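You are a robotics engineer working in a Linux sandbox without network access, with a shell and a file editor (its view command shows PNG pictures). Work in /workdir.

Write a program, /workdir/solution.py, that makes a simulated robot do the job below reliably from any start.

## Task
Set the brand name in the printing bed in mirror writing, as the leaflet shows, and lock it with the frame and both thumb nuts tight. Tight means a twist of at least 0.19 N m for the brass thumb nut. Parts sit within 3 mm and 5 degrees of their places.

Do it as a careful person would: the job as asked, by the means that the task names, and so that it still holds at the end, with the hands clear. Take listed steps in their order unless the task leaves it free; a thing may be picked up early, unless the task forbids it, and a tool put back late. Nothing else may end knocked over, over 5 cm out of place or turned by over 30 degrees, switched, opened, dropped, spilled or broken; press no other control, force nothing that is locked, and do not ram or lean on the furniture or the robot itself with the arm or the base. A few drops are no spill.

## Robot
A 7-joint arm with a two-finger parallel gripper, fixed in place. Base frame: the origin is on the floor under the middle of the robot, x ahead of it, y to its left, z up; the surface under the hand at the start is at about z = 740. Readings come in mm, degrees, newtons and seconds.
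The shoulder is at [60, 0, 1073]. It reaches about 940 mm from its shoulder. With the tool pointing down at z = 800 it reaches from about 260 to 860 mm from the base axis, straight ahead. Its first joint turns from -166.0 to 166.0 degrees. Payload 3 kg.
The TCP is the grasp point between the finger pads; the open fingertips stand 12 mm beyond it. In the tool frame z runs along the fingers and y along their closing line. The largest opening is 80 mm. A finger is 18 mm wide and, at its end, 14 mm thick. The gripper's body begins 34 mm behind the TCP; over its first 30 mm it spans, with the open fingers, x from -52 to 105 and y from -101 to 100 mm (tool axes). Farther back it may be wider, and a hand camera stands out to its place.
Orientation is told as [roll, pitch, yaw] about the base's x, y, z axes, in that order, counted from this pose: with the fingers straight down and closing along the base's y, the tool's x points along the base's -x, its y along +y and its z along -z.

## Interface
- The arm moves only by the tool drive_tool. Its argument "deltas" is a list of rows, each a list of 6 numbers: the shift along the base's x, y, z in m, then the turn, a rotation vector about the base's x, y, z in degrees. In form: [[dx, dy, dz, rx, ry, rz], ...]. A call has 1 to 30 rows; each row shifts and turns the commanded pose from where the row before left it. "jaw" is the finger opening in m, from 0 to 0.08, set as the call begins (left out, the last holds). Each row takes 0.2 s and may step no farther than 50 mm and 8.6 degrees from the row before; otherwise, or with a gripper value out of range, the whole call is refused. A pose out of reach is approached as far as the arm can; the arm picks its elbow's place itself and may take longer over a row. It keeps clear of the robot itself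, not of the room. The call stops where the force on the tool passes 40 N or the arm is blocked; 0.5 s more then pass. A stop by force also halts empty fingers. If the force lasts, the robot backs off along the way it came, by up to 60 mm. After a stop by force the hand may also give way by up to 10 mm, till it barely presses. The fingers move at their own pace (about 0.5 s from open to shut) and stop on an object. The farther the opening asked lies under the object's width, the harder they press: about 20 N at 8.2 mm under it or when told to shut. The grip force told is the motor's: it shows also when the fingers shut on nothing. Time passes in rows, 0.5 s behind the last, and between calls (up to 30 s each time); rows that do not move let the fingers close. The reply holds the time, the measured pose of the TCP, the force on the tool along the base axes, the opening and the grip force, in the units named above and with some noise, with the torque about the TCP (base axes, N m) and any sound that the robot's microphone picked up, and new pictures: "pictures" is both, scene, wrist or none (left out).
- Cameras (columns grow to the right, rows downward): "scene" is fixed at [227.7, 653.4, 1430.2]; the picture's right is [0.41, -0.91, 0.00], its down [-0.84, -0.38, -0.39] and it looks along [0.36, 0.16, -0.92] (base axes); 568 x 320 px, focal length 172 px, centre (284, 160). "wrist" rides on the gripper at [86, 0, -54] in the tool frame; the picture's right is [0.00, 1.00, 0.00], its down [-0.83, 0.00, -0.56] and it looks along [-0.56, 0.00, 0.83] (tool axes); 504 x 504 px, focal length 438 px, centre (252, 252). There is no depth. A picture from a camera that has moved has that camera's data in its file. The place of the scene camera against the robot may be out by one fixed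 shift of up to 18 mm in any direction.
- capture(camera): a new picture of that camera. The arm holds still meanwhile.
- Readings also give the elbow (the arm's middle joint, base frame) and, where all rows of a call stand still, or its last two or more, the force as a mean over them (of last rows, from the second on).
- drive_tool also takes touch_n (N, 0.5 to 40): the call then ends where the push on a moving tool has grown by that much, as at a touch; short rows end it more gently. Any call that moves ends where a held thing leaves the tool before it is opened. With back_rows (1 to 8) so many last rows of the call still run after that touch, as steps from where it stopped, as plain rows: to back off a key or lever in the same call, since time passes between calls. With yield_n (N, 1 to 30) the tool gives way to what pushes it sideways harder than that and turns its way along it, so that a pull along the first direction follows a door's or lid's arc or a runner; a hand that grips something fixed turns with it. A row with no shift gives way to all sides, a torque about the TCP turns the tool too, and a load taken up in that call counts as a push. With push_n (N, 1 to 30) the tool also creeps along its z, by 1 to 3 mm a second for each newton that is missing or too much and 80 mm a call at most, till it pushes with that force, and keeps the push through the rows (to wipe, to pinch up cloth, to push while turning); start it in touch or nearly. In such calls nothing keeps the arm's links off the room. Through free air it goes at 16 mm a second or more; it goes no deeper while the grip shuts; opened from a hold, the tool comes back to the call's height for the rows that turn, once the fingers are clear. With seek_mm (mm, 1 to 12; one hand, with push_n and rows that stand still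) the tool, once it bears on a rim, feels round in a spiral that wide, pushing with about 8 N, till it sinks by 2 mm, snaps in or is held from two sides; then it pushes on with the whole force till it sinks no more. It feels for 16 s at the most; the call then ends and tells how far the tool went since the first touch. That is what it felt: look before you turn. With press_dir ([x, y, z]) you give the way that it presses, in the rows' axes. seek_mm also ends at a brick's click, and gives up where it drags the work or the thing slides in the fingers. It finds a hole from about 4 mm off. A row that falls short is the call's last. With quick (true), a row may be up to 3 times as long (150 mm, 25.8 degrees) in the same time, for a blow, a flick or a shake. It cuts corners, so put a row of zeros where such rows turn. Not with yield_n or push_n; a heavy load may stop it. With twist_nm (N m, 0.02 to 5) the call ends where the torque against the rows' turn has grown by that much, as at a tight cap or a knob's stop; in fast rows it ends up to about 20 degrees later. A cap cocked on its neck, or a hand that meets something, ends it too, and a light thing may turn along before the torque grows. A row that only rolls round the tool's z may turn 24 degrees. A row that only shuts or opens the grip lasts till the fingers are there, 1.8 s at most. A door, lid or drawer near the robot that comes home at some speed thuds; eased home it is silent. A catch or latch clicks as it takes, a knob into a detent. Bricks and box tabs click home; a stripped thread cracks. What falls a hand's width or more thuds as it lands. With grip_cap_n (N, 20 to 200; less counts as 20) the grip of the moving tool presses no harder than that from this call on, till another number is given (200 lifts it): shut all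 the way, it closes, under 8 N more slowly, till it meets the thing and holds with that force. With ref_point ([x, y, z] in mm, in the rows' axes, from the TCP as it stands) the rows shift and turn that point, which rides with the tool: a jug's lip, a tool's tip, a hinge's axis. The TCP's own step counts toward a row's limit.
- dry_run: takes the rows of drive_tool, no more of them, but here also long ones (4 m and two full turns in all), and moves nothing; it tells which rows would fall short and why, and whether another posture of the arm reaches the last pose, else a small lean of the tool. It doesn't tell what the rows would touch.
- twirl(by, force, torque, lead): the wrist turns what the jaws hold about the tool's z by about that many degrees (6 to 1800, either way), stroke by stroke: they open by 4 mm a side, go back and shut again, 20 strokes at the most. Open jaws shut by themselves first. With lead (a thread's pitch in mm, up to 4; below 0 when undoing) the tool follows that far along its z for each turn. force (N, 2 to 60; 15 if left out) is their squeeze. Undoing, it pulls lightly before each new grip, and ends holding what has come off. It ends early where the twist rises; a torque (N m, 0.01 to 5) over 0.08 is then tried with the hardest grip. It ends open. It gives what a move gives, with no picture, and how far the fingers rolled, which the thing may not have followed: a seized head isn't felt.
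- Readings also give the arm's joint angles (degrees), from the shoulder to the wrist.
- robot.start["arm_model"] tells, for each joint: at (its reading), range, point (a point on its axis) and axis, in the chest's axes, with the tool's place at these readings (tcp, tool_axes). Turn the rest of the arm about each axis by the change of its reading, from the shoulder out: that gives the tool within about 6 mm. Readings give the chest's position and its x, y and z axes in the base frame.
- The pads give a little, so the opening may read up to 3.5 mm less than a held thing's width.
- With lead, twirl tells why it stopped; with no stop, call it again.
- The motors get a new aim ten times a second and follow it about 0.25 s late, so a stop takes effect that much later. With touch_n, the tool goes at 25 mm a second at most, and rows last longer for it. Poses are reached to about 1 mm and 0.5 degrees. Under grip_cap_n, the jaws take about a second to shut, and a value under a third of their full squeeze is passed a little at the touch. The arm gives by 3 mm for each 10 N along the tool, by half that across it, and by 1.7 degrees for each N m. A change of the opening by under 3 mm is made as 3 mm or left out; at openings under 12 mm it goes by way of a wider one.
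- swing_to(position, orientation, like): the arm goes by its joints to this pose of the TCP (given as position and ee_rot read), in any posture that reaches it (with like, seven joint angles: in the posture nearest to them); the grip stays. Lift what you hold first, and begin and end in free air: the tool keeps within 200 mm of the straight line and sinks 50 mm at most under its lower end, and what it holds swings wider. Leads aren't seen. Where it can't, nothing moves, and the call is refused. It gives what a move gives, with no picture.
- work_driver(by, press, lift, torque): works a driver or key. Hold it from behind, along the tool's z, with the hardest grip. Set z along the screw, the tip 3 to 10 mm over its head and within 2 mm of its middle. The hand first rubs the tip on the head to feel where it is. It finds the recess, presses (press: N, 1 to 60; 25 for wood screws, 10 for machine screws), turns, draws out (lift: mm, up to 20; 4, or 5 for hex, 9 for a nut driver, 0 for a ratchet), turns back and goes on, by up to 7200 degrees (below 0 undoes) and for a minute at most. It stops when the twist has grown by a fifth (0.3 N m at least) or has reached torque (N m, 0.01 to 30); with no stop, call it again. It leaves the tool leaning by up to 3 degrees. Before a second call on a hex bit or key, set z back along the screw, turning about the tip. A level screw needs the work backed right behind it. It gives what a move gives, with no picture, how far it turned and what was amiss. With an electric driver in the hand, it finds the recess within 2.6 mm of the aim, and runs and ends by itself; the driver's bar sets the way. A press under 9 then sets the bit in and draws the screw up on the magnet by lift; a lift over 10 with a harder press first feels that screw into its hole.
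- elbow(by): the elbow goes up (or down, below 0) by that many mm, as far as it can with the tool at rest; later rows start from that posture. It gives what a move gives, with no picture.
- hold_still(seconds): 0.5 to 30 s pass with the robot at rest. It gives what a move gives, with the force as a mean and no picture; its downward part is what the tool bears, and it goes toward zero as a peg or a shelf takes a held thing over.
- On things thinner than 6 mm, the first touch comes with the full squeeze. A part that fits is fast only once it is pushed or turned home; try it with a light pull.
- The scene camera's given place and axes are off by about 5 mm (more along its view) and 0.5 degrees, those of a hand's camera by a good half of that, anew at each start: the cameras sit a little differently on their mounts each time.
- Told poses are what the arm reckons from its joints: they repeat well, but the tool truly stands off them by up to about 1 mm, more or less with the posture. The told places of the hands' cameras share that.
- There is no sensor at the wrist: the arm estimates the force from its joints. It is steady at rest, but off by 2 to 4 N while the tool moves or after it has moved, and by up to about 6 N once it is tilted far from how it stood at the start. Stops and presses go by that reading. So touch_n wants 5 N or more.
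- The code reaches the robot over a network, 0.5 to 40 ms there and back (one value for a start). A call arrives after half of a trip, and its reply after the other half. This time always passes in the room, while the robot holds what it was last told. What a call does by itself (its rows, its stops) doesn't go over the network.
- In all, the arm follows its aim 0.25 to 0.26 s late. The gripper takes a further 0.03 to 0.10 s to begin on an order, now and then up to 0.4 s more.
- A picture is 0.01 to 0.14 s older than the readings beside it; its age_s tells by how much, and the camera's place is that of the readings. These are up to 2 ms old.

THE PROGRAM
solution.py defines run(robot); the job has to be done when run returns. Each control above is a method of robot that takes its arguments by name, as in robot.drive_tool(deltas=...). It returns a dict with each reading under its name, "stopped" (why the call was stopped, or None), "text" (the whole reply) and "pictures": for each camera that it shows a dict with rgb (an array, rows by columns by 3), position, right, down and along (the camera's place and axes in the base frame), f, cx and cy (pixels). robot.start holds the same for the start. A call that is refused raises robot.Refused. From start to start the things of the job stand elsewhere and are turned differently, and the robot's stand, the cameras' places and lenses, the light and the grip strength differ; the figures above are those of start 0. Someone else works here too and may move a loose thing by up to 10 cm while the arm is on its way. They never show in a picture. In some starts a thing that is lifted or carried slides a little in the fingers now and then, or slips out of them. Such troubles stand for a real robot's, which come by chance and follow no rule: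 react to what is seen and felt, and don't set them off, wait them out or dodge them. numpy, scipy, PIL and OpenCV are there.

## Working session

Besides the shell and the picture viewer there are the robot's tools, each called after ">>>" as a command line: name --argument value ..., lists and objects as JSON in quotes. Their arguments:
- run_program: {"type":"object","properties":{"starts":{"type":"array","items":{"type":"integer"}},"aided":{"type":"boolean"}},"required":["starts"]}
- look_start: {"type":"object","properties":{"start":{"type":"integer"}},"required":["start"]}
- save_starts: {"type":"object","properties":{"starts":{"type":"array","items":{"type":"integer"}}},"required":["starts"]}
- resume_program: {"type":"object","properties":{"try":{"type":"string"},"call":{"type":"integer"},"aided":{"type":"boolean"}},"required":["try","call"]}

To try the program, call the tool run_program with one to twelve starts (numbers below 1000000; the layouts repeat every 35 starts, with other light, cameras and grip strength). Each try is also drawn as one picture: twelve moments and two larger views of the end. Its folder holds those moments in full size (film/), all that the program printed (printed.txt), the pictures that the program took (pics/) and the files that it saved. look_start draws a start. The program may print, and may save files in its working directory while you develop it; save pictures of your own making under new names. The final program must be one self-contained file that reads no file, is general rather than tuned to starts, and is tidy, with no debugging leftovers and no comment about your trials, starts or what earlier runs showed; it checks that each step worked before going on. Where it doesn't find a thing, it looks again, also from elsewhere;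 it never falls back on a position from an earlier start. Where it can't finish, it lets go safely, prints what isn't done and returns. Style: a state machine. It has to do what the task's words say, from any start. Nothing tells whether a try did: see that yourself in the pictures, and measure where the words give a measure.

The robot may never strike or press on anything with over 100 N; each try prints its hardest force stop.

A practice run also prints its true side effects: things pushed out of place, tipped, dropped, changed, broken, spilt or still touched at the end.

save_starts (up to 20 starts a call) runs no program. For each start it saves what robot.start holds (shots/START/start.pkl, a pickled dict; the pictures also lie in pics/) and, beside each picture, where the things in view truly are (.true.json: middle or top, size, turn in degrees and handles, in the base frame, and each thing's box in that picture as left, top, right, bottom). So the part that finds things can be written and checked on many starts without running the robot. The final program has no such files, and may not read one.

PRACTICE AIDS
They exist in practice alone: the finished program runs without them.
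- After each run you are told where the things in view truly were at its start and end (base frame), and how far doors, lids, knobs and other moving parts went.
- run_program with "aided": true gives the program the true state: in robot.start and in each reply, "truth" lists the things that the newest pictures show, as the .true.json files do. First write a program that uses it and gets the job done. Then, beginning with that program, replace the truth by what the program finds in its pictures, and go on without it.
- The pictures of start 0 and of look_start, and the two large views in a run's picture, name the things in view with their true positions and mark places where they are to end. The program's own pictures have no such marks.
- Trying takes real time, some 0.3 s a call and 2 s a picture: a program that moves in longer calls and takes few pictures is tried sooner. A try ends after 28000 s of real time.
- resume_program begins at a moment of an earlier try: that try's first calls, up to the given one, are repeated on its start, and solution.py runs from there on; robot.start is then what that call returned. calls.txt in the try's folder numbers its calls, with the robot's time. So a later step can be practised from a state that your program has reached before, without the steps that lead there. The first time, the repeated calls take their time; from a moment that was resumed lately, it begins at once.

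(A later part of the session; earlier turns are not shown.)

>>> run_program --starts '[71,73,77,80,83,85,88,90,91,94,95,99]' --aided true

```text
start 71: the program ran to its end; ended at 1297 s after 623 calls; force stops 0; side effects: none; picture: runs/031_start71/film.png
truly, at the start (base frame, mm): letter m block middle [161.0, 644.0, 756.0], turned -80.0 degrees; letter a block middle [257.0, 495.0, 756.0], turned -93.0 degrees; letter r block middle [418.0, 405.0, 756.0], turned -107.0 degrees; letter l block middle [459.0, 317.0, 756.0], turned -96.0 degrees; letter i block middle [337.0, 480.0, 756.0], turned -4.0 degrees; letter c block middle [194.0, 537.0, 756.0], turned -26.0 degrees; letter o block middle [301.0, 423.0, 756.0], turned -67.0 degrees; letter t block middle [156.0, 828.0, 756.0], turned 111.0 degrees; locking frame middle [441.0, 622.0, 756.0], turned -45.0 degrees; brass thumb nut middle [243.0, 577.0, 747.0], turned -14.0 degrees; brass thumb nut middle [662.0, 581.0, 747.0], turned -102.0 degrees; printing bed middle [359.0, 571.0, 759.0], turned -45.0 degrees
truly, at the end (base frame, mm): letter m block middle [413.0, 517.0, 768.0], turned -45.0 degrees; letter a block middle [393.0, 537.0, 768.0], turned -45.0 degrees; letter r block middle [376.0, 555.0, 768.0], turned -45.0 degrees; letter l block middle [361.0, 570.0, 768.0], turned -45.0 degrees; letter i block middle [349.0, 582.0, 768.0], turned 135.0 degrees; letter c block middle [337.0, 594.0, 768.0], turned -45.0 degrees; letter o block middle [320.0, 610.0, 768.0], turned -45.0 degrees; letter t block middle [303.0, 627.0, 768.0], turned -45.0 degrees; locking frame middle [360.0, 570.0, 764.0], turned 135.0 degrees; brass thumb nut middle [267.0, 663.0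, 774.0], turned 37.0 degrees; brass thumb nut middle [451.0, 479.0, 774.0], turned -24.0 degrees; printing bed middle [359.0, 571.0, 759.0], turned -45.0 degrees; frame rest middle [441.0, 623.0, 747.0], turned -45.0 degrees; leaflet middle [501.0, 841.0, 873.0], turned -37.0 degrees
truly, parts that move: light switch rocker turns from -7 (shut) to 7 (open) degrees: 7 at the start, 7 to 7 on the way, 7 at the end
real 1522 cpu 58 calls 624

start 73: the program ran to its end; ended at 1276 s after 662 calls; force stops 0; side effects: none; picture: runs/031_start73/film.png
truly, at the start (base frame, mm): letter m block middle [178.0, 513.0, 756.0], turned -146.0 degrees; letter a block middle [100.0, 748.0, 756.0], turned 116.0 degrees; letter r block middle [465.0, 333.0, 756.0], turned -63.0 degrees; letter l block middle [312.0, 321.0, 756.0], turned 19.0 degrees; letter i block middle [482.0, 491.0, 756.0], turned -101.0 degrees; letter c block middle [295.0, 440.0, 756.0], turned 156.0 degrees; letter o block middle [360.0, 373.0, 756.0], turned -164.0 degrees; letter t block middle [-14.0, 764.0, 756.0], turned 165.0 degrees; locking frame middle [339.0, 701.0, 754.0], turned 137.0 degrees; brass thumb nut middle [215.0, 839.0, 747.0], turned -30.0 degrees; brass thumb nut middle [451.0, 454.0, 747.0], turned 143.0 degrees; printing bed middle [288.0, 571.0, 759.0], turned -45.0 degrees; frame rest middle [370.0, 653.0, 747.0], turned -45.0 degrees
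truly, at the end (base frame, mm): letter m block middle [342.0, 517.0, 768.0], turned -45.0 degrees; letter a block middle [322.0, 537.0, 768.0], turned -45.0 degrees; letter r block middle [305.0, 555.0, 768.0], turned -45.0 degrees; letter l block middle [290.0, 570.0, 768.0], turned -45.0 degrees; letter i block middle [278.0, 582.0, 768.0], turned -45.0 degrees; letter c block middle [266.0, 594.0, 768.0], turned -45.0 degrees; letter o block middle [250.0, 611.0, 768.0], turned -45.0 degrees; letter t block middle [233.0, 627.0, 768.0], turned -45.0 degrees; locking frame middle [289.0, 571.0, 764.0], turned 135.0 degrees; brass thumb nut middle [197.0, 663.0, 774.0], turned -86.0 degrees; brass thumb nut middle [380.0, 479.0, 774.0], turned -118.0 degrees; printing bed middle [289.0, 571.0, 759.0], turned -45.0 degrees; frame rest middle [369.0, 652.0, 747.0], turned -45.0 degrees; leaflet middle [514.0, 786.0, 873.0], turned -45.0 degrees
real 1530 cpu 54 calls 663

start 77: the program ran to its end; ended at 1100 s after 622 calls; force stops 0; side effects: none; picture: runs/031_start77/film.png
truly, at the start (base frame, mm): letter m block middle [512.0, 293.0, 756.0], turned 80.0 degrees; letter a block middle [468.0, 360.0, 756.0], turned -47.0 degrees; letter r block middle [381.0, 12.0, 756.0], turned -138.0 degrees; letter l block middle [434.0, -106.0, 756.0], turned 18.0 degrees; letter i block middle [340.0, -93.0, 756.0], turned 147.0 degrees; letter c block middle [431.0, 437.0, 756.0], turned -138.0 degrees; letter o block middle [528.0, -96.0, 756.0], turned -27.0 degrees; letter t block middle [640.0, 218.0, 756.0], turned -170.0 degrees; locking frame middle [613.0, -71.0, 756.0], turned -93.0 degrees; brass thumb nut middle [596.0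, 470.0, 747.0], turned 172.0 degrees; brass thumb nut middle [427.0, 164.0, 747.0], turned 39.0 degrees; pour cone middle [418.0, 540.0, 758.0], turned 180.0 degrees; corner post middle [518.0, 550.0, 775.0], turned -90.0 degrees; printing bed middle [508.0, 100.0, 759.0], turned -90.0 degrees; doughnut pattern middle [418.0, 635.0, 749.0], turned 180.0 degrees; corner post middle [598.0, 550.0, 775.0], turned -90.0 degrees
truly, at the end (base frame, mm): letter m block middle [507.0, 24.0, 768.0], turned -90.0 degrees; letter a block middle [507.0, 52.0, 768.0], turned -90.0 degrees; letter r block middle [507.0, 77.0, 768.0], turned -90.0 degrees; letter l block middle [507.0, 98.0, 768.0], turned -90.0 degrees; letter i block middle [507.0, 115.0, 768.0], turned -90.0 degrees; letter c block middle [507.0, 132.0, 768.0], turned -90.0 degrees; letter o block middle [507.0, 156.0, 768.0], turned 90.0 degrees; letter t block middle [507.0, 179.0, 768.0], turned -91.0 degrees; locking frame middle [508.0, 101.0, 764.0], turned -90.0 degrees; brass thumb nut middle [508.0, 230.0, 774.0], turned -175.0 degrees; brass thumb nut middle [507.0, -30.0, 774.0], turned 79.0 degrees; printing bed middle [507.0, 100.0, 759.0], turned -90.0 degrees; frame rest middle [610.0, 53.0, 747.0], turned -92.0 degrees; leaflet middle [836.0, 50.0, 873.0], turned -97.0 degrees
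truly, parts that move: light switch rocker turns from -7 (shut) to 7 (open) degrees: 7 at the start, 7 to 7 on the way, 7 at the end
real 1428 cpu 40 calls 623

start 80: the program ran to its end; ended at 1386 s after 721 calls; force stops 1, the hardest at 40 N; side effects: none; picture: runs/031_start80/film.png
truly, at the start (base frame, mm): letter m block middle [140.0, 552.0, 756.0], turned -180.0 degrees; letter a block middle [225.0, 586.0, 756.0], turned -1.0 degrees; letter r block middle [584.0, 265.0, 756.0], turned -124.0 degrees; letter l block middle [604.0, 379.0, 756.0], turned -38.0 degrees; letter i block middle [680.0, 384.0, 756.0], turned -2.0 degrees; letter c block middle [140.0, 794.0, 756.0], turned 47.0 degrees; letter o block middle [388.0, 272.0, 756.0], turned 74.0 degrees; letter t block middle [290.0, 709.0, 756.0], turned 103.0 degrees; locking frame middle [470.0, 534.0, 756.0], turned -45.0 degrees; brass thumb nut middle [252.0, 431.0, 747.0], turned 104.0 degrees; brass thumb nut middle [555.0, 340.0, 747.0], turned -172.0 degrees
truly, at the end (base frame, mm): letter m block middle [447.0, 412.0, 768.0], turned -45.0 degrees; letter a block middle [427.0, 431.0, 768.0], turned -45.0 degrees; letter r block middle [410.0, 449.0, 768.0], turned -45.0 degrees; letter l block middle [395.0, 464.0, 768.0], turned -45.0 degrees; letter i block middle [383.0, 476.0, 768.0], turned 135.0 degrees; letter c block middle [370.0, 488.0, 768.0], turned -46.0 degrees; letter o block middle [354.0, 505.0, 768.0], turned 134.0 degrees; letter t block middle [338.0, 521.0, 768.0], turned -46.0 degrees; locking frame middle [395.0, 465.0, 764.0], turned -45.0 degrees; brass thumb nut middle [302.0, 557.0, 774.0], turned -74.0 degrees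; brass thumb nut middle [485.0, 372.0, 774.0], turned -73.0 degrees; printing bed middle [394.0, 465.0, 759.0], turned -45.0 degrees; frame rest middle [470.0, 533.0, 747.0], turned -45.0 degrees; leaflet middle [597.0, 677.0, 873.0], turned -47.0 degrees
real 1673 cpu 50 calls 722

start 83: the program ran to its end; ended at 1315 s after 673 calls; force stops 0; side effects: none; picture: runs/031_start83/film.png
truly, at the start (base frame, mm): letter m block middle [228.0, 460.0, 756.0], turned 129.0 degrees; letter a block middle [142.0, 735.0, 756.0], turned -70.0 degrees; letter r block middle [524.0, 230.0, 756.0], turned -147.0 degrees; letter l block middle [599.0, 339.0, 756.0], turned -71.0 degrees; letter i block middle [675.0, 302.0, 756.0], turned 164.0 degrees; letter c block middle [170.0, 536.0, 756.0], turned 149.0 degrees; letter o block middle [633.0, 496.0, 756.0], turned 177.0 degrees; letter t block middle [310.0, 333.0, 756.0], turned -48.0 degrees; locking frame middle [436.0, 615.0, 754.0], turned 149.0 degrees; brass thumb nut middle [313.0, 403.0, 747.0], turned 102.0 degrees; brass thumb nut middle [597.0, 445.0, 747.0], turned 129.0 degrees; printing bed middle [394.0, 465.0, 759.0], turned -45.0 degrees
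truly, at the end (base frame, mm): letter m block middle [447.0, 411.0, 768.0], turned -45.0 degrees; letter a block middle [428.0, 431.0, 768.0], turned -45.0 degrees; letter r block middle [411.0, 449.0, 768.0], turned -45.0 degrees; letter l block middle [396.0, 464.0, 768.0], turned -45.0 degrees; letter i block middle [384.0, 476.0, 768.0], turned 135.0 degrees; letter c block middle [371.0, 488.0, 768.0], turned -45.0 degrees; letter o block middle [355.0, 505.0, 768.0], turned 135.0 degrees; letter t block middle [338.0, 521.0, 768.0], turned -45.0 degrees; locking frame middle [394.0, 465.0, 764.0], turned -45.0 degrees; brass thumb nut middle [303.0, 557.0, 774.0], turned 44.0 degrees; brass thumb nut middle [486.0, 373.0, 774.0], turned -153.0 degrees; printing bed middle [394.0, 465.0, 759.0], turned -45.0 degrees; frame rest middle [478.0, 572.0, 747.0], turned -46.0 degrees; leaflet middle [592.0, 751.0, 873.0], turned -49.0 degrees
truly, parts that move: light switch rocker turns from -7 (shut) to 7 (open) degrees: 7 at the start, 7 to 7 on the way, 7 at the end
real 1605 cpu 58 calls 674

start 85: the program ran to its end; ended at 1110 s after 607 calls; force stops 0; side effects: none; picture: runs/031_start85/film.png
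truly, at the start (base frame, mm): letter m block middle [75.0, 657.0, 756.0], turned 28.0 degrees; letter a block middle [232.0, 583.0, 756.0], turned 133.0 degrees; letter r block middle [337.0, 414.0, 756.0], turned 100.0 degrees; letter l block middle [427.0, 340.0, 756.0], turned 141.0 degrees; letter i block middle [634.0, 382.0, 756.0], turned 138.0 degrees; letter c block middle [394.0, 383.0, 756.0], turned -50.0 degrees; letter o block middle [655.0, 283.0, 756.0], turned 126.0 degrees; letter t block middle [295.0, 469.0, 756.0], turned 1.0 degrees; locking frame middle [471.0, 638.0, 756.0], turned -57.0 degrees; brass thumb nut middle [262.0, 693.0, 747.0], turned 143.0 degrees; brass thumb nut middle [499.0, 288.0, 747.0], turned -23.0 degrees; printing bed middle [430.0, 501.0, 759.0], turned -45.0 degrees; frame rest middle [471.0, 638.0, 747.0], turned -57.0 degrees
truly, at the end (base frame, mm): letter m block middle [483.0, 446.0, 768.0], turned -45.0 degrees; letter a block middle [464.0, 466.0, 768.0], turned -45.0 degrees; letter r block middle [446.0, 484.0, 768.0], turned -45.0 degrees; letter l block middle [431.0, 499.0, 768.0], turned -45.0 degrees; letter i block middle [419.0, 510.0, 768.0], turned -45.0 degrees; letter c block middle [407.0, 523.0, 768.0], turned -45.0 degrees; letter o block middle [391.0, 540.0, 768.0], turned -45.0 degrees; letter t block middle [375.0, 556.0, 768.0], turned -46.0 degrees; locking frame middle [430.0, 500.0, 764.0], turned -45.0 degrees; brass thumb nut middle [338.0, 592.0, 774.0], turned 92.0 degrees; brass thumb nut middle [521.0, 408.0, 774.0], turned 57.0 degrees; printing bed middle [430.0, 500.0, 759.0], turned -45.0 degrees; frame rest middle [471.0, 638.0, 747.0], turned -57.0 degrees; leaflet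 middle [669.0, 707.0, 873.0], turned -40.0 degrees
real 1419 cpu 41 calls 608

start 88: the program ran to its end; ended at 1056 s after 598 calls; force stops 0; side effects: none; picture: runs/031_start88/film.png
truly, at the start (base frame, mm): letter m block middle [152.0, 723.0, 756.0], turned 178.0 degrees; letter a block middle [267.0, 501.0, 756.0], turned -104.0 degrees; letter r block middle [355.0, 444.0, 756.0], turned -64.0 degrees; letter l block middle [597.0, 361.0, 756.0], turned -66.0 degrees; letter i block middle [384.0, 506.0, 756.0], turned -30.0 degrees; letter c block middle [304.0, 764.0, 756.0], turned -66.0 degrees; letter o block middle [506.0, 306.0, 756.0], turned -49.0 degrees; letter t block middle [244.0, 575.0, 756.0], turned -164.0 degrees; locking frame middle [629.0, 528.0, 756.0], turned -43.0 degrees; brass thumb nut middle [248.0, 693.0, 747.0], turned 133.0 degrees; brass thumb nut middle [509.0, 374.0, 747.0], turned -79.0 degrees
truly, at the end (base frame, mm): letter m block middle [483.0, 518.0, 768.0], turned -45.0 degrees; letter a block middle [464.0, 538.0, 768.0], turned -45.0 degrees; letter r block middle [446.0, 555.0, 768.0], turned -45.0 degrees; letter l block middle [431.0, 570.0, 768.0], turned -45.0 degrees; letter i block middle [419.0, 581.0, 768.0], turned -45.0 degrees; letter c block middle [407.0, 594.0, 768.0], turned -45.0 degrees; letter o block middle [390.0, 610.0, 768.0], turned 135.0 degrees; letter t block middle [374.0, 627.0, 768.0], turned -45.0 degrees; locking frame middle [430.0, 571.0, 764.0], turned 135.0 degrees; brass thumb nut middle [338.0, 663.0, 774.0], turned 2.0 degrees; brass thumb nut middle [521.0, 479.0, 774.0], turned -13.0 degrees; printing bed middle [429.0, 571.0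, 759.0], turned -45.0 degrees; frame rest middle [537.0, 614.0, 747.0], turned -45.0 degrees; leaflet middle [732.0, 725.0, 873.0], turned -55.0 degrees
real 1345 cpu 33 calls 599

start 90: the program ran to its end; ended at 1270 s after 659 calls; force stops 1, the hardest at 40 N; side effects: none; picture: runs/031_start90/film.png
truly, at the start (base frame, mm): letter m block middle [85.0, 654.0, 756.0], turned 93.0 degrees; letter a block middle [-23.0, 620.0, 756.0], turned 73.0 degrees; letter r block middle [124.0, 454.0, 756.0], turned 170.0 degrees; letter l block middle [380.0, 298.0, 756.0], turned -5.0 degrees; letter i block middle [255.0, 285.0, 756.0], turned 1.0 degrees; letter c block middle [102.0, 793.0, 756.0], turned -93.0 degrees; letter o block middle [453.0, 347.0, 756.0], turned -63.0 degrees; letter t block middle [50.0, 499.0, 756.0], turned 135.0 degrees; locking frame middle [338.0, 516.0, 756.0], turned -46.0 degrees; brass thumb nut middle [175.0, 680.0, 747.0], turned -155.0 degrees; brass thumb nut middle [199.0, 394.0, 747.0], turned 30.0 degrees; printing bed middle [253.0, 465.0, 759.0], turned -45.0 degrees; pour cone middle [-122.0, 713.0, 758.0], turned -135.0 degrees; corner post middle [-58.0, 791.0, 775.0], turned -45.0 degrees
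truly, at the end (base frame, mm): letter m block middle [306.0, 411.0, 768.0], turned -45.0 degrees; letter a block middle [286.0, 431.0, 768.0], turned -46.0 degrees; letter r block middle [269.0, 449.0, 768.0], turned -46.0 degrees; letter l block middle [254.0, 464.0, 768.0], turned -46.0 degrees; letter i block middle [242.0, 476.0, 768.0], turned 134.0 degrees; letter c block middle [230.0, 488.0, 768.0], turned -46.0 degrees; letter o block middle [213.0, 504.0, 768.0], turned -46.0 degrees; letter t block middle [197.0, 521.0, 768.0], turned -46.0 degrees; locking frame middle [254.0, 464.0, 764.0], turned -46.0 degrees; brass thumb nut middle [163.0, 556.0, 774.0], turned -110.0 degrees; brass thumb nut middle [345.0, 371.0, 774.0], turned 57.0 degrees; printing bed middle [254.0, 464.0, 759.0], turned -45.0 degrees; frame rest middle [338.0, 516.0, 747.0], turned -46.0 degrees; leaflet middle [409.0, 726.0, 873.0], turned -36.0 degrees
real 1613 cpu 45 calls 660

start 91: the program ran to its end; ended at 1234 s after 654 calls; force stops 0; side effects: none; picture: runs/031_start91/film.png
truly, at the start (base frame, mm): letter m block middle [200.0, 489.0, 756.0], turned -147.0 degrees; letter a block middle [186.0, 763.0, 756.0], turned -154.0 degrees; letter r block middle [580.0, 434.0, 756.0], turned -2.0 degrees; letter l block middle [349.0, 272.0, 756.0], turned -143.0 degrees; letter i block middle [431.0, 311.0, 756.0], turned -80.0 degrees; letter c block middle [162.0, 552.0, 756.0], turned -179.0 degrees; letter o block middle [266.0, 467.0, 756.0], turned -14.0 degrees; letter t block middle [307.0, 394.0, 756.0], turned 81.0 degrees; locking frame middle [448.0, 634.0, 756.0], turned -50.0 degrees; brass thumb nut middle [42.0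, 592.0, 747.0], turned -89.0 degrees; brass thumb nut middle [531.0, 384.0, 747.0], turned 8.0 degrees; printing bed middle [324.0, 536.0, 759.0], turned -45.0 degrees; frame rest middle [448.0, 634.0, 747.0], turned -50.0 degrees
truly, at the end (base frame, mm): letter m block middle [375.0, 482.0, 768.0], turned -45.0 degrees; letter a block middle [355.0, 502.0, 768.0], turned -45.0 degrees; letter r block middle [338.0, 520.0, 768.0], turned -45.0 degrees; letter l block middle [323.0, 535.0, 768.0], turned -45.0 degrees; letter i block middle [311.0, 546.0, 768.0], turned -45.0 degrees; letter c block middle [299.0, 559.0, 768.0], turned -45.0 degrees; letter o block middle [283.0, 576.0, 768.0], turned 134.0 degrees; letter t block middle [267.0, 593.0, 768.0], turned -46.0 degrees; locking frame middle [323.0, 536.0, 764.0], turned -45.0 degrees; brass thumb nut middle [230.0, 629.0, 774.0], turned 148.0 degrees; brass thumb nut middle [413.0, 444.0, 774.0], turned 179.0 degrees; printing bed middle [322.0, 536.0, 759.0], turned -45.0 degrees; frame rest middle [447.0, 633.0, 747.0], turned -50.0 degrees; leaflet middle [599.0, 739.0, 873.0], turned -49.0 degrees
real 1489 cpu 44 calls 655

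start 94: the program ran to its end; ended at 1263 s after 673 calls; force stops 1, the hardest at 40 N; side effects: none; picture: runs/031_start94/film.png
truly, at the start (base frame, mm): letter m block middle [525.0, 262.0, 756.0], turned -127.0 degrees; letter a block middle [569.0, 517.0, 756.0], turned -179.0 degrees; letter r block middle [505.0, -140.0, 756.0], turned -109.0 degrees; letter l block middle [499.0, 88.0, 756.0], turned 31.0 degrees; letter i block middle [661.0, -90.0, 756.0], turned -72.0 degrees; letter c block middle [566.0, 335.0, 756.0], turned 95.0 degrees; letter o block middle [526.0, 1.0, 756.0], turned 161.0 degrees; letter t block middle [494.0, 401.0, 756.0], turned -110.0 degrees; locking frame middle [736.0, 158.0, 756.0], turned -99.0 degrees; brass thumb nut middle [717.0, 396.0, 747.0], turned -131.0 degrees; brass thumb nut middle [569.0, -131.0, 747.0], turned 151.0 degrees; printing bed middle [608.0, 150.0, 759.0], turned -90.0 degrees
truly, at the end (base frame, mm): letter m block middle [608.0, 75.0, 768.0], turned -90.0 degrees; letter a block middle [608.0, 103.0, 768.0], turned -90.0 degrees; letter r block middle [608.0, 128.0, 768.0], turned -90.0 degrees; letter l block middle [608.0, 149.0, 768.0], turned -90.0 degrees; letter i block middle [608.0, 166.0, 768.0], turned 90.0 degrees; letter c block middle [609.0, 183.0, 768.0], turned -90.0 degrees; letter o block middle [609.0, 206.0, 768.0], turned -90.0 degrees; letter t block middle [609.0, 229.0, 768.0], turned -90.0 degrees; locking frame middle [608.0, 149.0, 764.0], turned -90.0 degrees; brass thumb nut middle [609.0, 279.0, 774.0], turned -132.0 degrees; brass thumb nut middle [607.0, 19.0, 774.0], turned -80.0 degrees; printing bed middle [608.0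, 149.0, 759.0], turned -90.0 degrees; frame rest middle [735.0, 158.0, 747.0], turned -99.0 degrees; leaflet middle [954.0, 239.0, 873.0], turned -88.0 degrees
truly, parts that move: light switch rocker turns from -7 (shut) to 7 (open) degrees: 7 at the start, 7 to 7 on the way, 7 at the end
real 1574 cpu 44 calls 674

start 95: the program ran to its end; ended at 1028 s after 586 calls; force stops 1, the hardest at 40 N; side effects: none; picture: runs/031_start95/film.png
truly, at the start (base frame, mm): letter m block middle [76.0, 621.0, 756.0], turned -94.0 degrees; letter a block middle [195.0, 697.0, 756.0], turned -128.0 degrees; letter r block middle [331.0, 147.0, 756.0], turned -17.0 degrees; letter l block middle [405.0, 212.0, 756.0], turned 17.0 degrees; letter i block middle [208.0, 248.0, 756.0], turned 74.0 degrees; letter c block middle [172.0, 316.0, 756.0], turned -134.0 degrees; letter o block middle [182.0, 416.0, 756.0], turned 73.0 degrees; letter t block middle [-27.0, 637.0, 756.0], turned 0.0 degrees; locking frame middle [500.0, 364.0, 752.0], turned 130.0 degrees; brass thumb nut middle [48.0, 481.0, 747.0], turned -166.0 degrees; brass thumb nut middle [340.0, 251.0, 747.0], turned 46.0 degrees; printing bed middle [288.0, 430.0, 759.0], turned -45.0 degrees; pour cone middle [-86.0, 677.0, 758.0], turned -135.0 degrees
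truly, at the end (base frame, mm): letter m block middle [341.0, 376.0, 768.0], turned -45.0 degrees; letter a block middle [321.0, 396.0, 768.0], turned -45.0 degrees; letter r block middle [304.0, 413.0, 768.0], turned -45.0 degrees; letter l block middle [289.0, 428.0, 768.0], turned -45.0 degrees; letter i block middle [278.0, 440.0, 768.0], turned 135.0 degrees; letter c block middle [265.0, 452.0, 768.0], turned -45.0 degrees; letter o block middle [249.0, 469.0, 768.0], turned 135.0 degrees; letter t block middle [233.0, 485.0, 768.0], turned -45.0 degrees; locking frame middle [288.0, 429.0, 764.0], turned -45.0 degrees; brass thumb nut middle [196.0, 522.0, 774.0], turned 13.0 degrees; brass thumb nut middle [379.0, 337.0, 774.0], turned 74.0 degrees; printing bed middle [287.0, 430.0, 759.0], turned -45.0 degrees; frame rest middle [369.0, 511.0, 747.0], turned -45.0 degrees; leaflet middle [583.0, 597.0, 873.0], turned -59.0 degrees
real 1310 cpu 32 calls 587

start 99: the program ran to its end; ended at 1303 s after 690 calls; force stops 0; side effects: none; picture: runs/031_start99/film.png
truly, at the start (base frame, mm): letter m block middle [294.0, 374.0, 756.0], turned -98.0 degrees; letter a block middle [210.0, 373.0, 756.0], turned -45.0 degrees; letter r block middle [396.0, 275.0, 756.0], turned 57.0 degrees; letter l block middle [283.0, 303.0, 756.0], turned -137.0 degrees; letter i block middle [453.0, 162.0, 756.0], turned -95.0 degrees; letter c block middle [166.0, 744.0, 756.0], turned -17.0 degrees; letter o block middle [557.0, 347.0, 756.0], turned 84.0 degrees; letter t block middle [86.0, 785.0, 756.0], turned 47.0 degrees; locking frame middle [416.0, 552.0, 756.0], turned -43.0 degrees; brass thumb nut middle [222.0, 648.0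, 747.0], turned -82.0 degrees; brass thumb nut middle [518.0, 194.0, 747.0], turned 151.0 degrees; printing bed middle [324.0, 465.0, 759.0], turned -45.0 degrees; frame rest middle [416.0, 552.0, 747.0], turned -43.0 degrees; corner post middle [69.0, 847.0, 775.0], turned -45.0 degrees; leaflet middle [558.0, 707.0, 873.0], turned -56.0 degrees
truly, at the end (base frame, mm): letter m block middle [378.0, 411.0, 768.0], turned -45.0 degrees; letter a block middle [358.0, 431.0, 768.0], turned -45.0 degrees; letter r block middle [341.0, 448.0, 768.0], turned -45.0 degrees; letter l block middle [326.0, 463.0, 768.0], turned -45.0 degrees; letter i block middle [314.0, 475.0, 768.0], turned -45.0 degrees; letter c block middle [302.0, 488.0, 768.0], turned -45.0 degrees; letter o block middle [285.0, 504.0, 768.0], turned 135.0 degrees; letter t block middle [268.0, 520.0, 768.0], turned -46.0 degrees; locking frame middle [324.0, 465.0, 764.0], turned 135.0 degrees; brass thumb nut middle [232.0, 557.0, 774.0], turned -74.0 degrees; brass thumb nut middle [416.0, 372.0, 774.0], turned -89.0 degrees; printing bed middle [324.0, 464.0, 759.0], turned -45.0 degrees; frame rest middle [416.0, 553.0, 747.0], turned -43.0 degrees; leaflet middle [558.0, 707.0, 873.0], turned -56.0 degrees
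truly, parts that move: light switch rocker turns from -7 (shut) to 7 (open) degrees: 7 at the start, 7 to 7 on the way, 7 at the end
real 1598 cpu 79 calls 691
```

```bash
cd /workdir && cp -r src src_v8 && cat build.sh && ls && grep -E '!!|NO|jiggle|SEARCH|SHIFT|twist|silh|stop: [^t]|FIND_BED' runs/031*/say.txt | head -150
```

```text
#!/bin/bash
cd /workdir; cat src/p*.py > main.py
if [ "$1" = clean ]; then cp main.py solution.py; else cat main.py dbg/log.py ${1:+dbg/$1.py} > solution.py; fi
python3 -m py_compile solution.py
__pycache__
base.py
blocks11.pkl
build.sh
cal11.pkl
crop.py
data.py
dbg
e1.py
e2.py
e3.py
e4.py
e5.py
e6.py
e7.py
e8.py
e9.py
ed.py
fix_state.py
lg.py
main.py
meas.py
meas2.py
meas3.py
meas4.py
meas5.py
ov.py
pics
plot.py
pv.py
resume.py
runs
sh.py
sheet.py
shots
solution.py
src
src_v1
src_v2
src_v3
src_v4
src_v5
src_v6
src_v7
src_v8
start0
sy.py
t_b2.py
t_bare.py
t_bed.py
t_bedm.py
t_bend.py
t_br.py
t_dbg.py
t_det.py
t_fb.py
t_fb2.py
t_fb3.py
t_first.py
t_flip.py
t_fp.py
t_fr.py
t_grasp.py
t_held.py
t_ins.py
t_insm.py
t_kinds.py
t_map.py
t_moved.py
t_nut.py
t_nutcand.py
t_plan.py
t_plan2.py
t_post.py
t_right.py
t_sil.py
t_sil2.py
t_sil3.py
t_st.py
t_tilt.py
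t_why.py
tab.py
tab2.py
v
runs/031_start71/say.txt:[0] FIND_BED  t=0
runs/031_start71/say.txt:[50]   !! Setback dropped on purpose
runs/031_start71/say.txt:[53] SEARCH A t=130
runs/031_start71/say.txt:[58]     silhouette 4 like 0.93 tilt 176
runs/031_start71/say.txt:[63] SHIFT A t=165
runs/031_start71/say.txt:[71] SEARCH A t=193
runs/031_start71/say.txt:[77]     silhouette 4 like 0.90 tilt 91
runs/031_start71/say.txt:[82] SHIFT A t=231
runs/031_start71/say.txt:[141] SEARCH I t=388
runs/031_start71/say.txt:[145]     silhouette 4 like 0.87 tilt 99
runs/031_start71/say.txt:[150] SHIFT I t=422
runs/031_start71/say.txt:[157] SEARCH I t=442
runs/031_start71/say.txt:[162]     silhouette 4 like 0.86 tilt 95
runs/031_start71/say.txt:[167] SHIFT I t=476
runs/031_start71/say.txt:[192]   !! Setback the part 'C' isn't where it was
runs/031_start71/say.txt:[195] SEARCH C t=546
runs/031_start71/say.txt:[241] SHIFT T t=664
runs/031_start71/say.txt:[266] SEARCH frame t=728
runs/031_start71/say.txt:[298] SHIFT first nut t=821
runs/031_start71/say.txt:[312]   !! Setback the bed isn't where it was
runs/031_start71/say.txt:[314] SHIFT first nut t=861
runs/031_start71/say.txt:[463]     twist 0.08 -0.14 0.16 0.29 0.04 0.00 0.02 -0.07 0.16 0.25 0.08 0.21 24.4
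runs/031_start71/say.txt:[478]   !! Setback dropped on purpose
runs/031_start71/say.txt:[617]     twist 0.03 0.11 0.17 0.17 0.20 -0.03 -0.03 -0.03 0.23 0.16 0.08 0.10 26.4
runs/031_start73/say.txt:[0] FIND_BED  t=0
runs/031_start73/say.txt:[52] SHIFT A t=126
runs/031_start73/say.txt:[97]     stop: stopped in row 6: the held thing left the tool; the commanded pose is now the measured one [310.3, 320.5, 828.5] [-0.4, 0.3, -0.4] 0.0 
runs/031_start73/say.txt:[97]   !! Setback the part 'L' wasn't lifted
runs/031_start73/say.txt:[100] SEARCH L t=245
runs/031_start73/say.txt:[133]   !! Setback dropped on purpose
runs/031_start73/say.txt:[136] SEARCH I t=340
runs/031_start73/say.txt:[140]     silhouette 4 like 0.84 tilt 175
runs/031_start73/say.txt:[145] SHIFT I t=374
runs/031_start73/say.txt:[153] SEARCH I t=395
runs/031_start73/say.txt:[158]     silhouette 4 like 0.81 tilt 154
runs/031_start73/say.txt:[162]   !! Setback the part 'I' wasn't gripped
runs/031_start73/say.txt:[165] SEARCH I t=432
runs/031_start73/say.txt:[171]     silhouette 4 like 0.93 tilt 93
runs/031_start73/say.txt:[176] SHIFT I t=468
runs/031_start73/say.txt:[232]   !! Setback the bed isn't where it was
runs/031_start73/say.txt:[235]   !! Setback the bed isn't where it was
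runs/031_start73/say.txt:[237] SHIFT O t=605
runs/031_start73/say.txt:[271] SHIFT T t=687
runs/031_start73/say.txt:[297] SEARCH frame t=751
runs/031_start73/say.txt:[312]   !! Setback dropped on purpose
runs/031_start73/say.txt:[325]   !! Setback the bed isn't where it was
runs/031_start73/say.txt:[328]   !! Setback the bed isn't where it was
runs/031_start73/say.txt:[330] SHIFT first nut t=830
runs/031_start73/say.txt:[494]     twist 0.18 0.13 0.06 -0.02 0.16 0.25 0.17 0.18 -0.05 -0.05 0.15 0.26 33.0
runs/031_start73/say.txt:[507] SHIFT second nut t=1068
runs/031_start73/say.txt:[656]     twist 0.12 0.08 0.10 0.25 0.17 0.16 0.11 0.01 0.15 0.05 0.32 0.12 33.4
runs/031_start77/say.txt:[0] FIND_BED  t=0
runs/031_start77/say.txt:[38] SHIFT M t=99
runs/031_start77/say.txt:[77]   !! Setback dropped on purpose
runs/031_start77/say.txt:[80] SEARCH A t=185
runs/031_start77/say.txt:[130] SHIFT L t=308
runs/031_start77/say.txt:[240] SEARCH frame t=534
runs/031_start77/say.txt:[268]   !! Setback dropped on purpose
runs/031_start77/say.txt:[271] SEARCH first nut t=612
runs/031_start77/say.txt:[433]     twist 0.12 0.06 0.14 0.10 0.15 0.32 0.22 0.22 0.12 0.08 0.19 0.41 26.2
runs/031_start77/say.txt:[446]   !! Setback the bed isn't where it was
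runs/031_start77/say.txt:[449]   !! Setback the bed isn't where it was
runs/031_start77/say.txt:[451] SHIFT second nut t=871
runs/031_start77/say.txt:[615]     twist 0.26 0.07 0.15 0.10 0.00 0.10 0.18 0.09 0.27 0.17 0.00 0.06 25.7
runs/031_start80/say.txt:[0] FIND_BED  t=0
runs/031_start80/say.txt:[40]     stop: stopped in row 12: the held thing left the tool; the commanded pose is now the measured one [296.1, 480.1, 828.4] [-1.3, -1.4, -0.4] 0.0 
runs/031_start80/say.txt:[40]   !! Setback the arm was stopped on its way
runs/031_start80/say.txt:[43] SEARCH M t=110
runs/031_start80/say.txt:[97]   !! Setback the bed isn't where it was
runs/031_start80/say.txt:[100]   !! Setback the bed isn't where it was
runs/031_start80/say.txt:[102] SHIFT R t=242
runs/031_start80/say.txt:[154] SHIFT I t=360
runs/031_start80/say.txt:[155]     stop: stopped in row 6: the held thing left the tool; the commanded pose is now the measured one [688.3, 359.8, 817.2] [-1.7, -0.5, -0.1] 0.0 
runs/031_start80/say.txt:[155]   !! Setback the arm was stopped on its way
runs/031_start80/say.txt:[158] SEARCH I t=366
runs/031_start80/say.txt:[192] SHIFT C t=455
runs/031_start80/say.txt:[210]   !! Setback dropped on purpose
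runs/031_start80/say.txt:[213] SEARCH C t=502
runs/031_start80/say.txt:[258] SHIFT T t=620
runs/031_start80/say.txt:[280] SEARCH frame t=680
runs/031_start80/say.txt:[294]   !! Setback dropped on purpose
runs/031_start80/say.txt:[297] SEARCH frame t=722
runs/031_start80/say.txt:[310] SHIFT frame t=763
runs/031_start80/say.txt:[312]     stop: stopped in row 23: the force on the tool passed its limit at 40 N (the readings are from after the stop); the  [450.8, 264.4, 752.7] [-0.8, -0.3, 2.0] 55.4 
runs/031_start80/say.txt:[348]     stop: stopped in row 4: the held thing left the tool; the commanded pose is now the measured one [554.5, 339.6, 802.2] [-1.4, 0.7, -0.1] 0.0 
runs/031_start80/say.txt:[348]   !! Setback the part 'first nut' wasn't lifted
runs/031_start80/say.txt:[351] SEARCH first nut t=851
runs/031_start80/say.txt:[365]   !! Setback the bed isn't where it was
runs/031_start80/say.txt:[367] SHIFT first nut t=900
runs/031_start80/say.txt:[531]     twist 0.21 0.01 0.10 0.03 -0.10 0.15 0.14 0.19 0.03 0.14 -0.02 0.17 26.6
runs/031_start80/say.txt:[713]     twist 0.17 0.16 0.06 0.05 0.00 0.12 0.24 0.11 0.14 0.04 -0.03 0.19 23.9
runs/031_start83/say.txt:[0] FIND_BED  t=0
runs/031_start83/say.txt:[47]   !! Setback the part 'A' isn't where it was
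runs/031_start83/say.txt:[50] SEARCH A t=127
runs/031_start83/say.txt:[120]   !! Setback dropped on purpose
runs/031_start83/say.txt:[125]     seated 2 I NO (-3.5 0.6 0.4 | 0.0 0.0 0.5) m0.78
runs/031_start83/say.txt:[126]     seated 3 I NO (-3.4 0.6 0.4 | 0.0 0.0 0.6) m0.74
runs/031_start83/say.txt:[127]     seated 4 I NO (-3.5 0.5 0.6 | 0.0 0.0 0.7) m0.73
runs/031_start83/say.txt:[127] SEARCH I t=320
runs/031_start83/say.txt:[132]     silhouette 4 like 0.80 tilt 1
runs/031_start83/say.txt:[137] SHIFT I t=356
runs/031_start83/say.txt:[144]     seated 2 L NO (-0.0 0.0 0.0 | 0.0 0.0 0.0) m0.00
runs/031_start83/say.txt:[145]     seated 3 L NO (-0.0 0.0 0.0 | 0.0 0.0 0.0) m0.00
runs/031_start83/say.txt:[146]     seated 4 L NO (-0.0 0.0 0.0 | 0.0 0.0 0.0) m0.00
runs/031_start83/say.txt:[146] SEARCH L t=385
runs/031_start83/say.txt:[196] SHIFT C t=508
runs/031_start83/say.txt:[226] SHIFT O t=584
runs/031_start83/say.txt:[240]   !! Setback the bed isn't where it was
runs/031_start83/say.txt:[242] SHIFT O t=629
runs/031_start83/say.txt:[279] SEARCH frame t=721
runs/031_start83/say.txt:[312]   !! Setback the bed isn't where it was
runs/031_start83/say.txt:[315]   !! Setback the bed isn't where it was
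runs/031_start83/say.txt:[317] SHIFT first nut t=805
runs/031_start83/say.txt:[478]     twist 0.17 0.13 -0.01 0.24 0.17 0.04 0.16 0.07 -0.02 0.24 0.19 0.16 28.4
runs/031_start83/say.txt:[494]   !! Setback dropped on purpose
runs/031_start83/say.txt:[497] SEARCH second nut t=1055
runs/031_start83/say.txt:[502]     silhouette 4 like 0.74 tilt 1
runs/031_start83/say.txt:[507] SHIFT second nut t=1088
runs/031_start83/say.txt:[665]     twist 0.30 0.16 0.06 0.17 0.05 -0.10 0.16 0.27 0.07 0.07 0.10 -0.09 26.2
runs/031_start85/say.txt:[0] FIND_BED  t=0
runs/031_start85/say.txt:[33] SHIFT M t=87
runs/031_start85/say.txt:[66]   !! Setback the bed isn't where it was
runs/031_start85/say.txt:[69]   !! Setback the bed isn't where it was
runs/031_start85/say.txt:[71] SHIFT A t=176
runs/031_start85/say.txt:[161]   !! Setback dropped on purpose
runs/031_start85/say.txt:[164] SEARCH C t=388
runs/031_start85/say.txt:[229] SEARCH frame t=542
runs/031_start85/say.txt:[262]   !! Setback the bed isn't where it was
runs/031_start85/say.txt:[265]   !! Setback the bed isn't where it was
runs/031_start85/say.txt:[267] SHIFT first nut t=627
runs/031_start85/say.txt:[426]     twist -0.02 -0.11 0.25 0.26 0.13 0.10 0.06 -0.09 0.29 0.18 0.25 0.22 23.0
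runs/031_start85/say.txt:[441]   !! Setback dropped on purpose
runs/031_start85/say.txt:[444] SEARCH second nut t=868
runs/031_start85/say.txt:[450]     silhouette 4 like 0.96 tilt 86
runs/031_start85/say.txt:[455] SHIFT second nut t=905
runs/031_start85/say.txt:[600]     twist 0.12 0.19 0.30 0.18 0.12 0.01 0.19 0.22 0.19 0.23 0.03 0.08 22.6
runs/031_start88/say.txt:[0] FIND_BED  t=0
runs/031_start88/say.txt:[138] SHIFT C t=303
runs/031_start88/say.txt:[154]   !! Setback dropped on purpose
runs/031_start88/say.txt:[157] SEARCH C t=343
runs/031_start88/say.txt:[220] SEARCH frame t=496
runs/031_start88/say.txt:[235]   !! Setback dropped on purpose
runs/031_start88/say.txt:[238] SEARCH frame t=538
runs/031_start88/say.txt:[267]   !! Setback the bed isn't where it was
runs/031_start88/say.txt:[270]   !! Setback the bed isn't where it was
runs/031_start88/say.txt:[272] SHIFT first nut t=624
runs/031_start88/say.txt:[436]     twist 0.27 0.24 0.16 0.14 0.08 -0.02 0.28 0.18 0.15 0.17 0.02 -0.04 28.7
runs/031_start88/say.txt:[592]     twist -0.04 0.20 0.19 0.18 0.08 0.00 0.05 0.23 0.16 0.25 0.08 0.07 30.2
runs/031_start90/say.txt:[0] FIND_BED  t=0
runs/031_start90/say.txt:[38]   !! Setback dropped on purpose
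```

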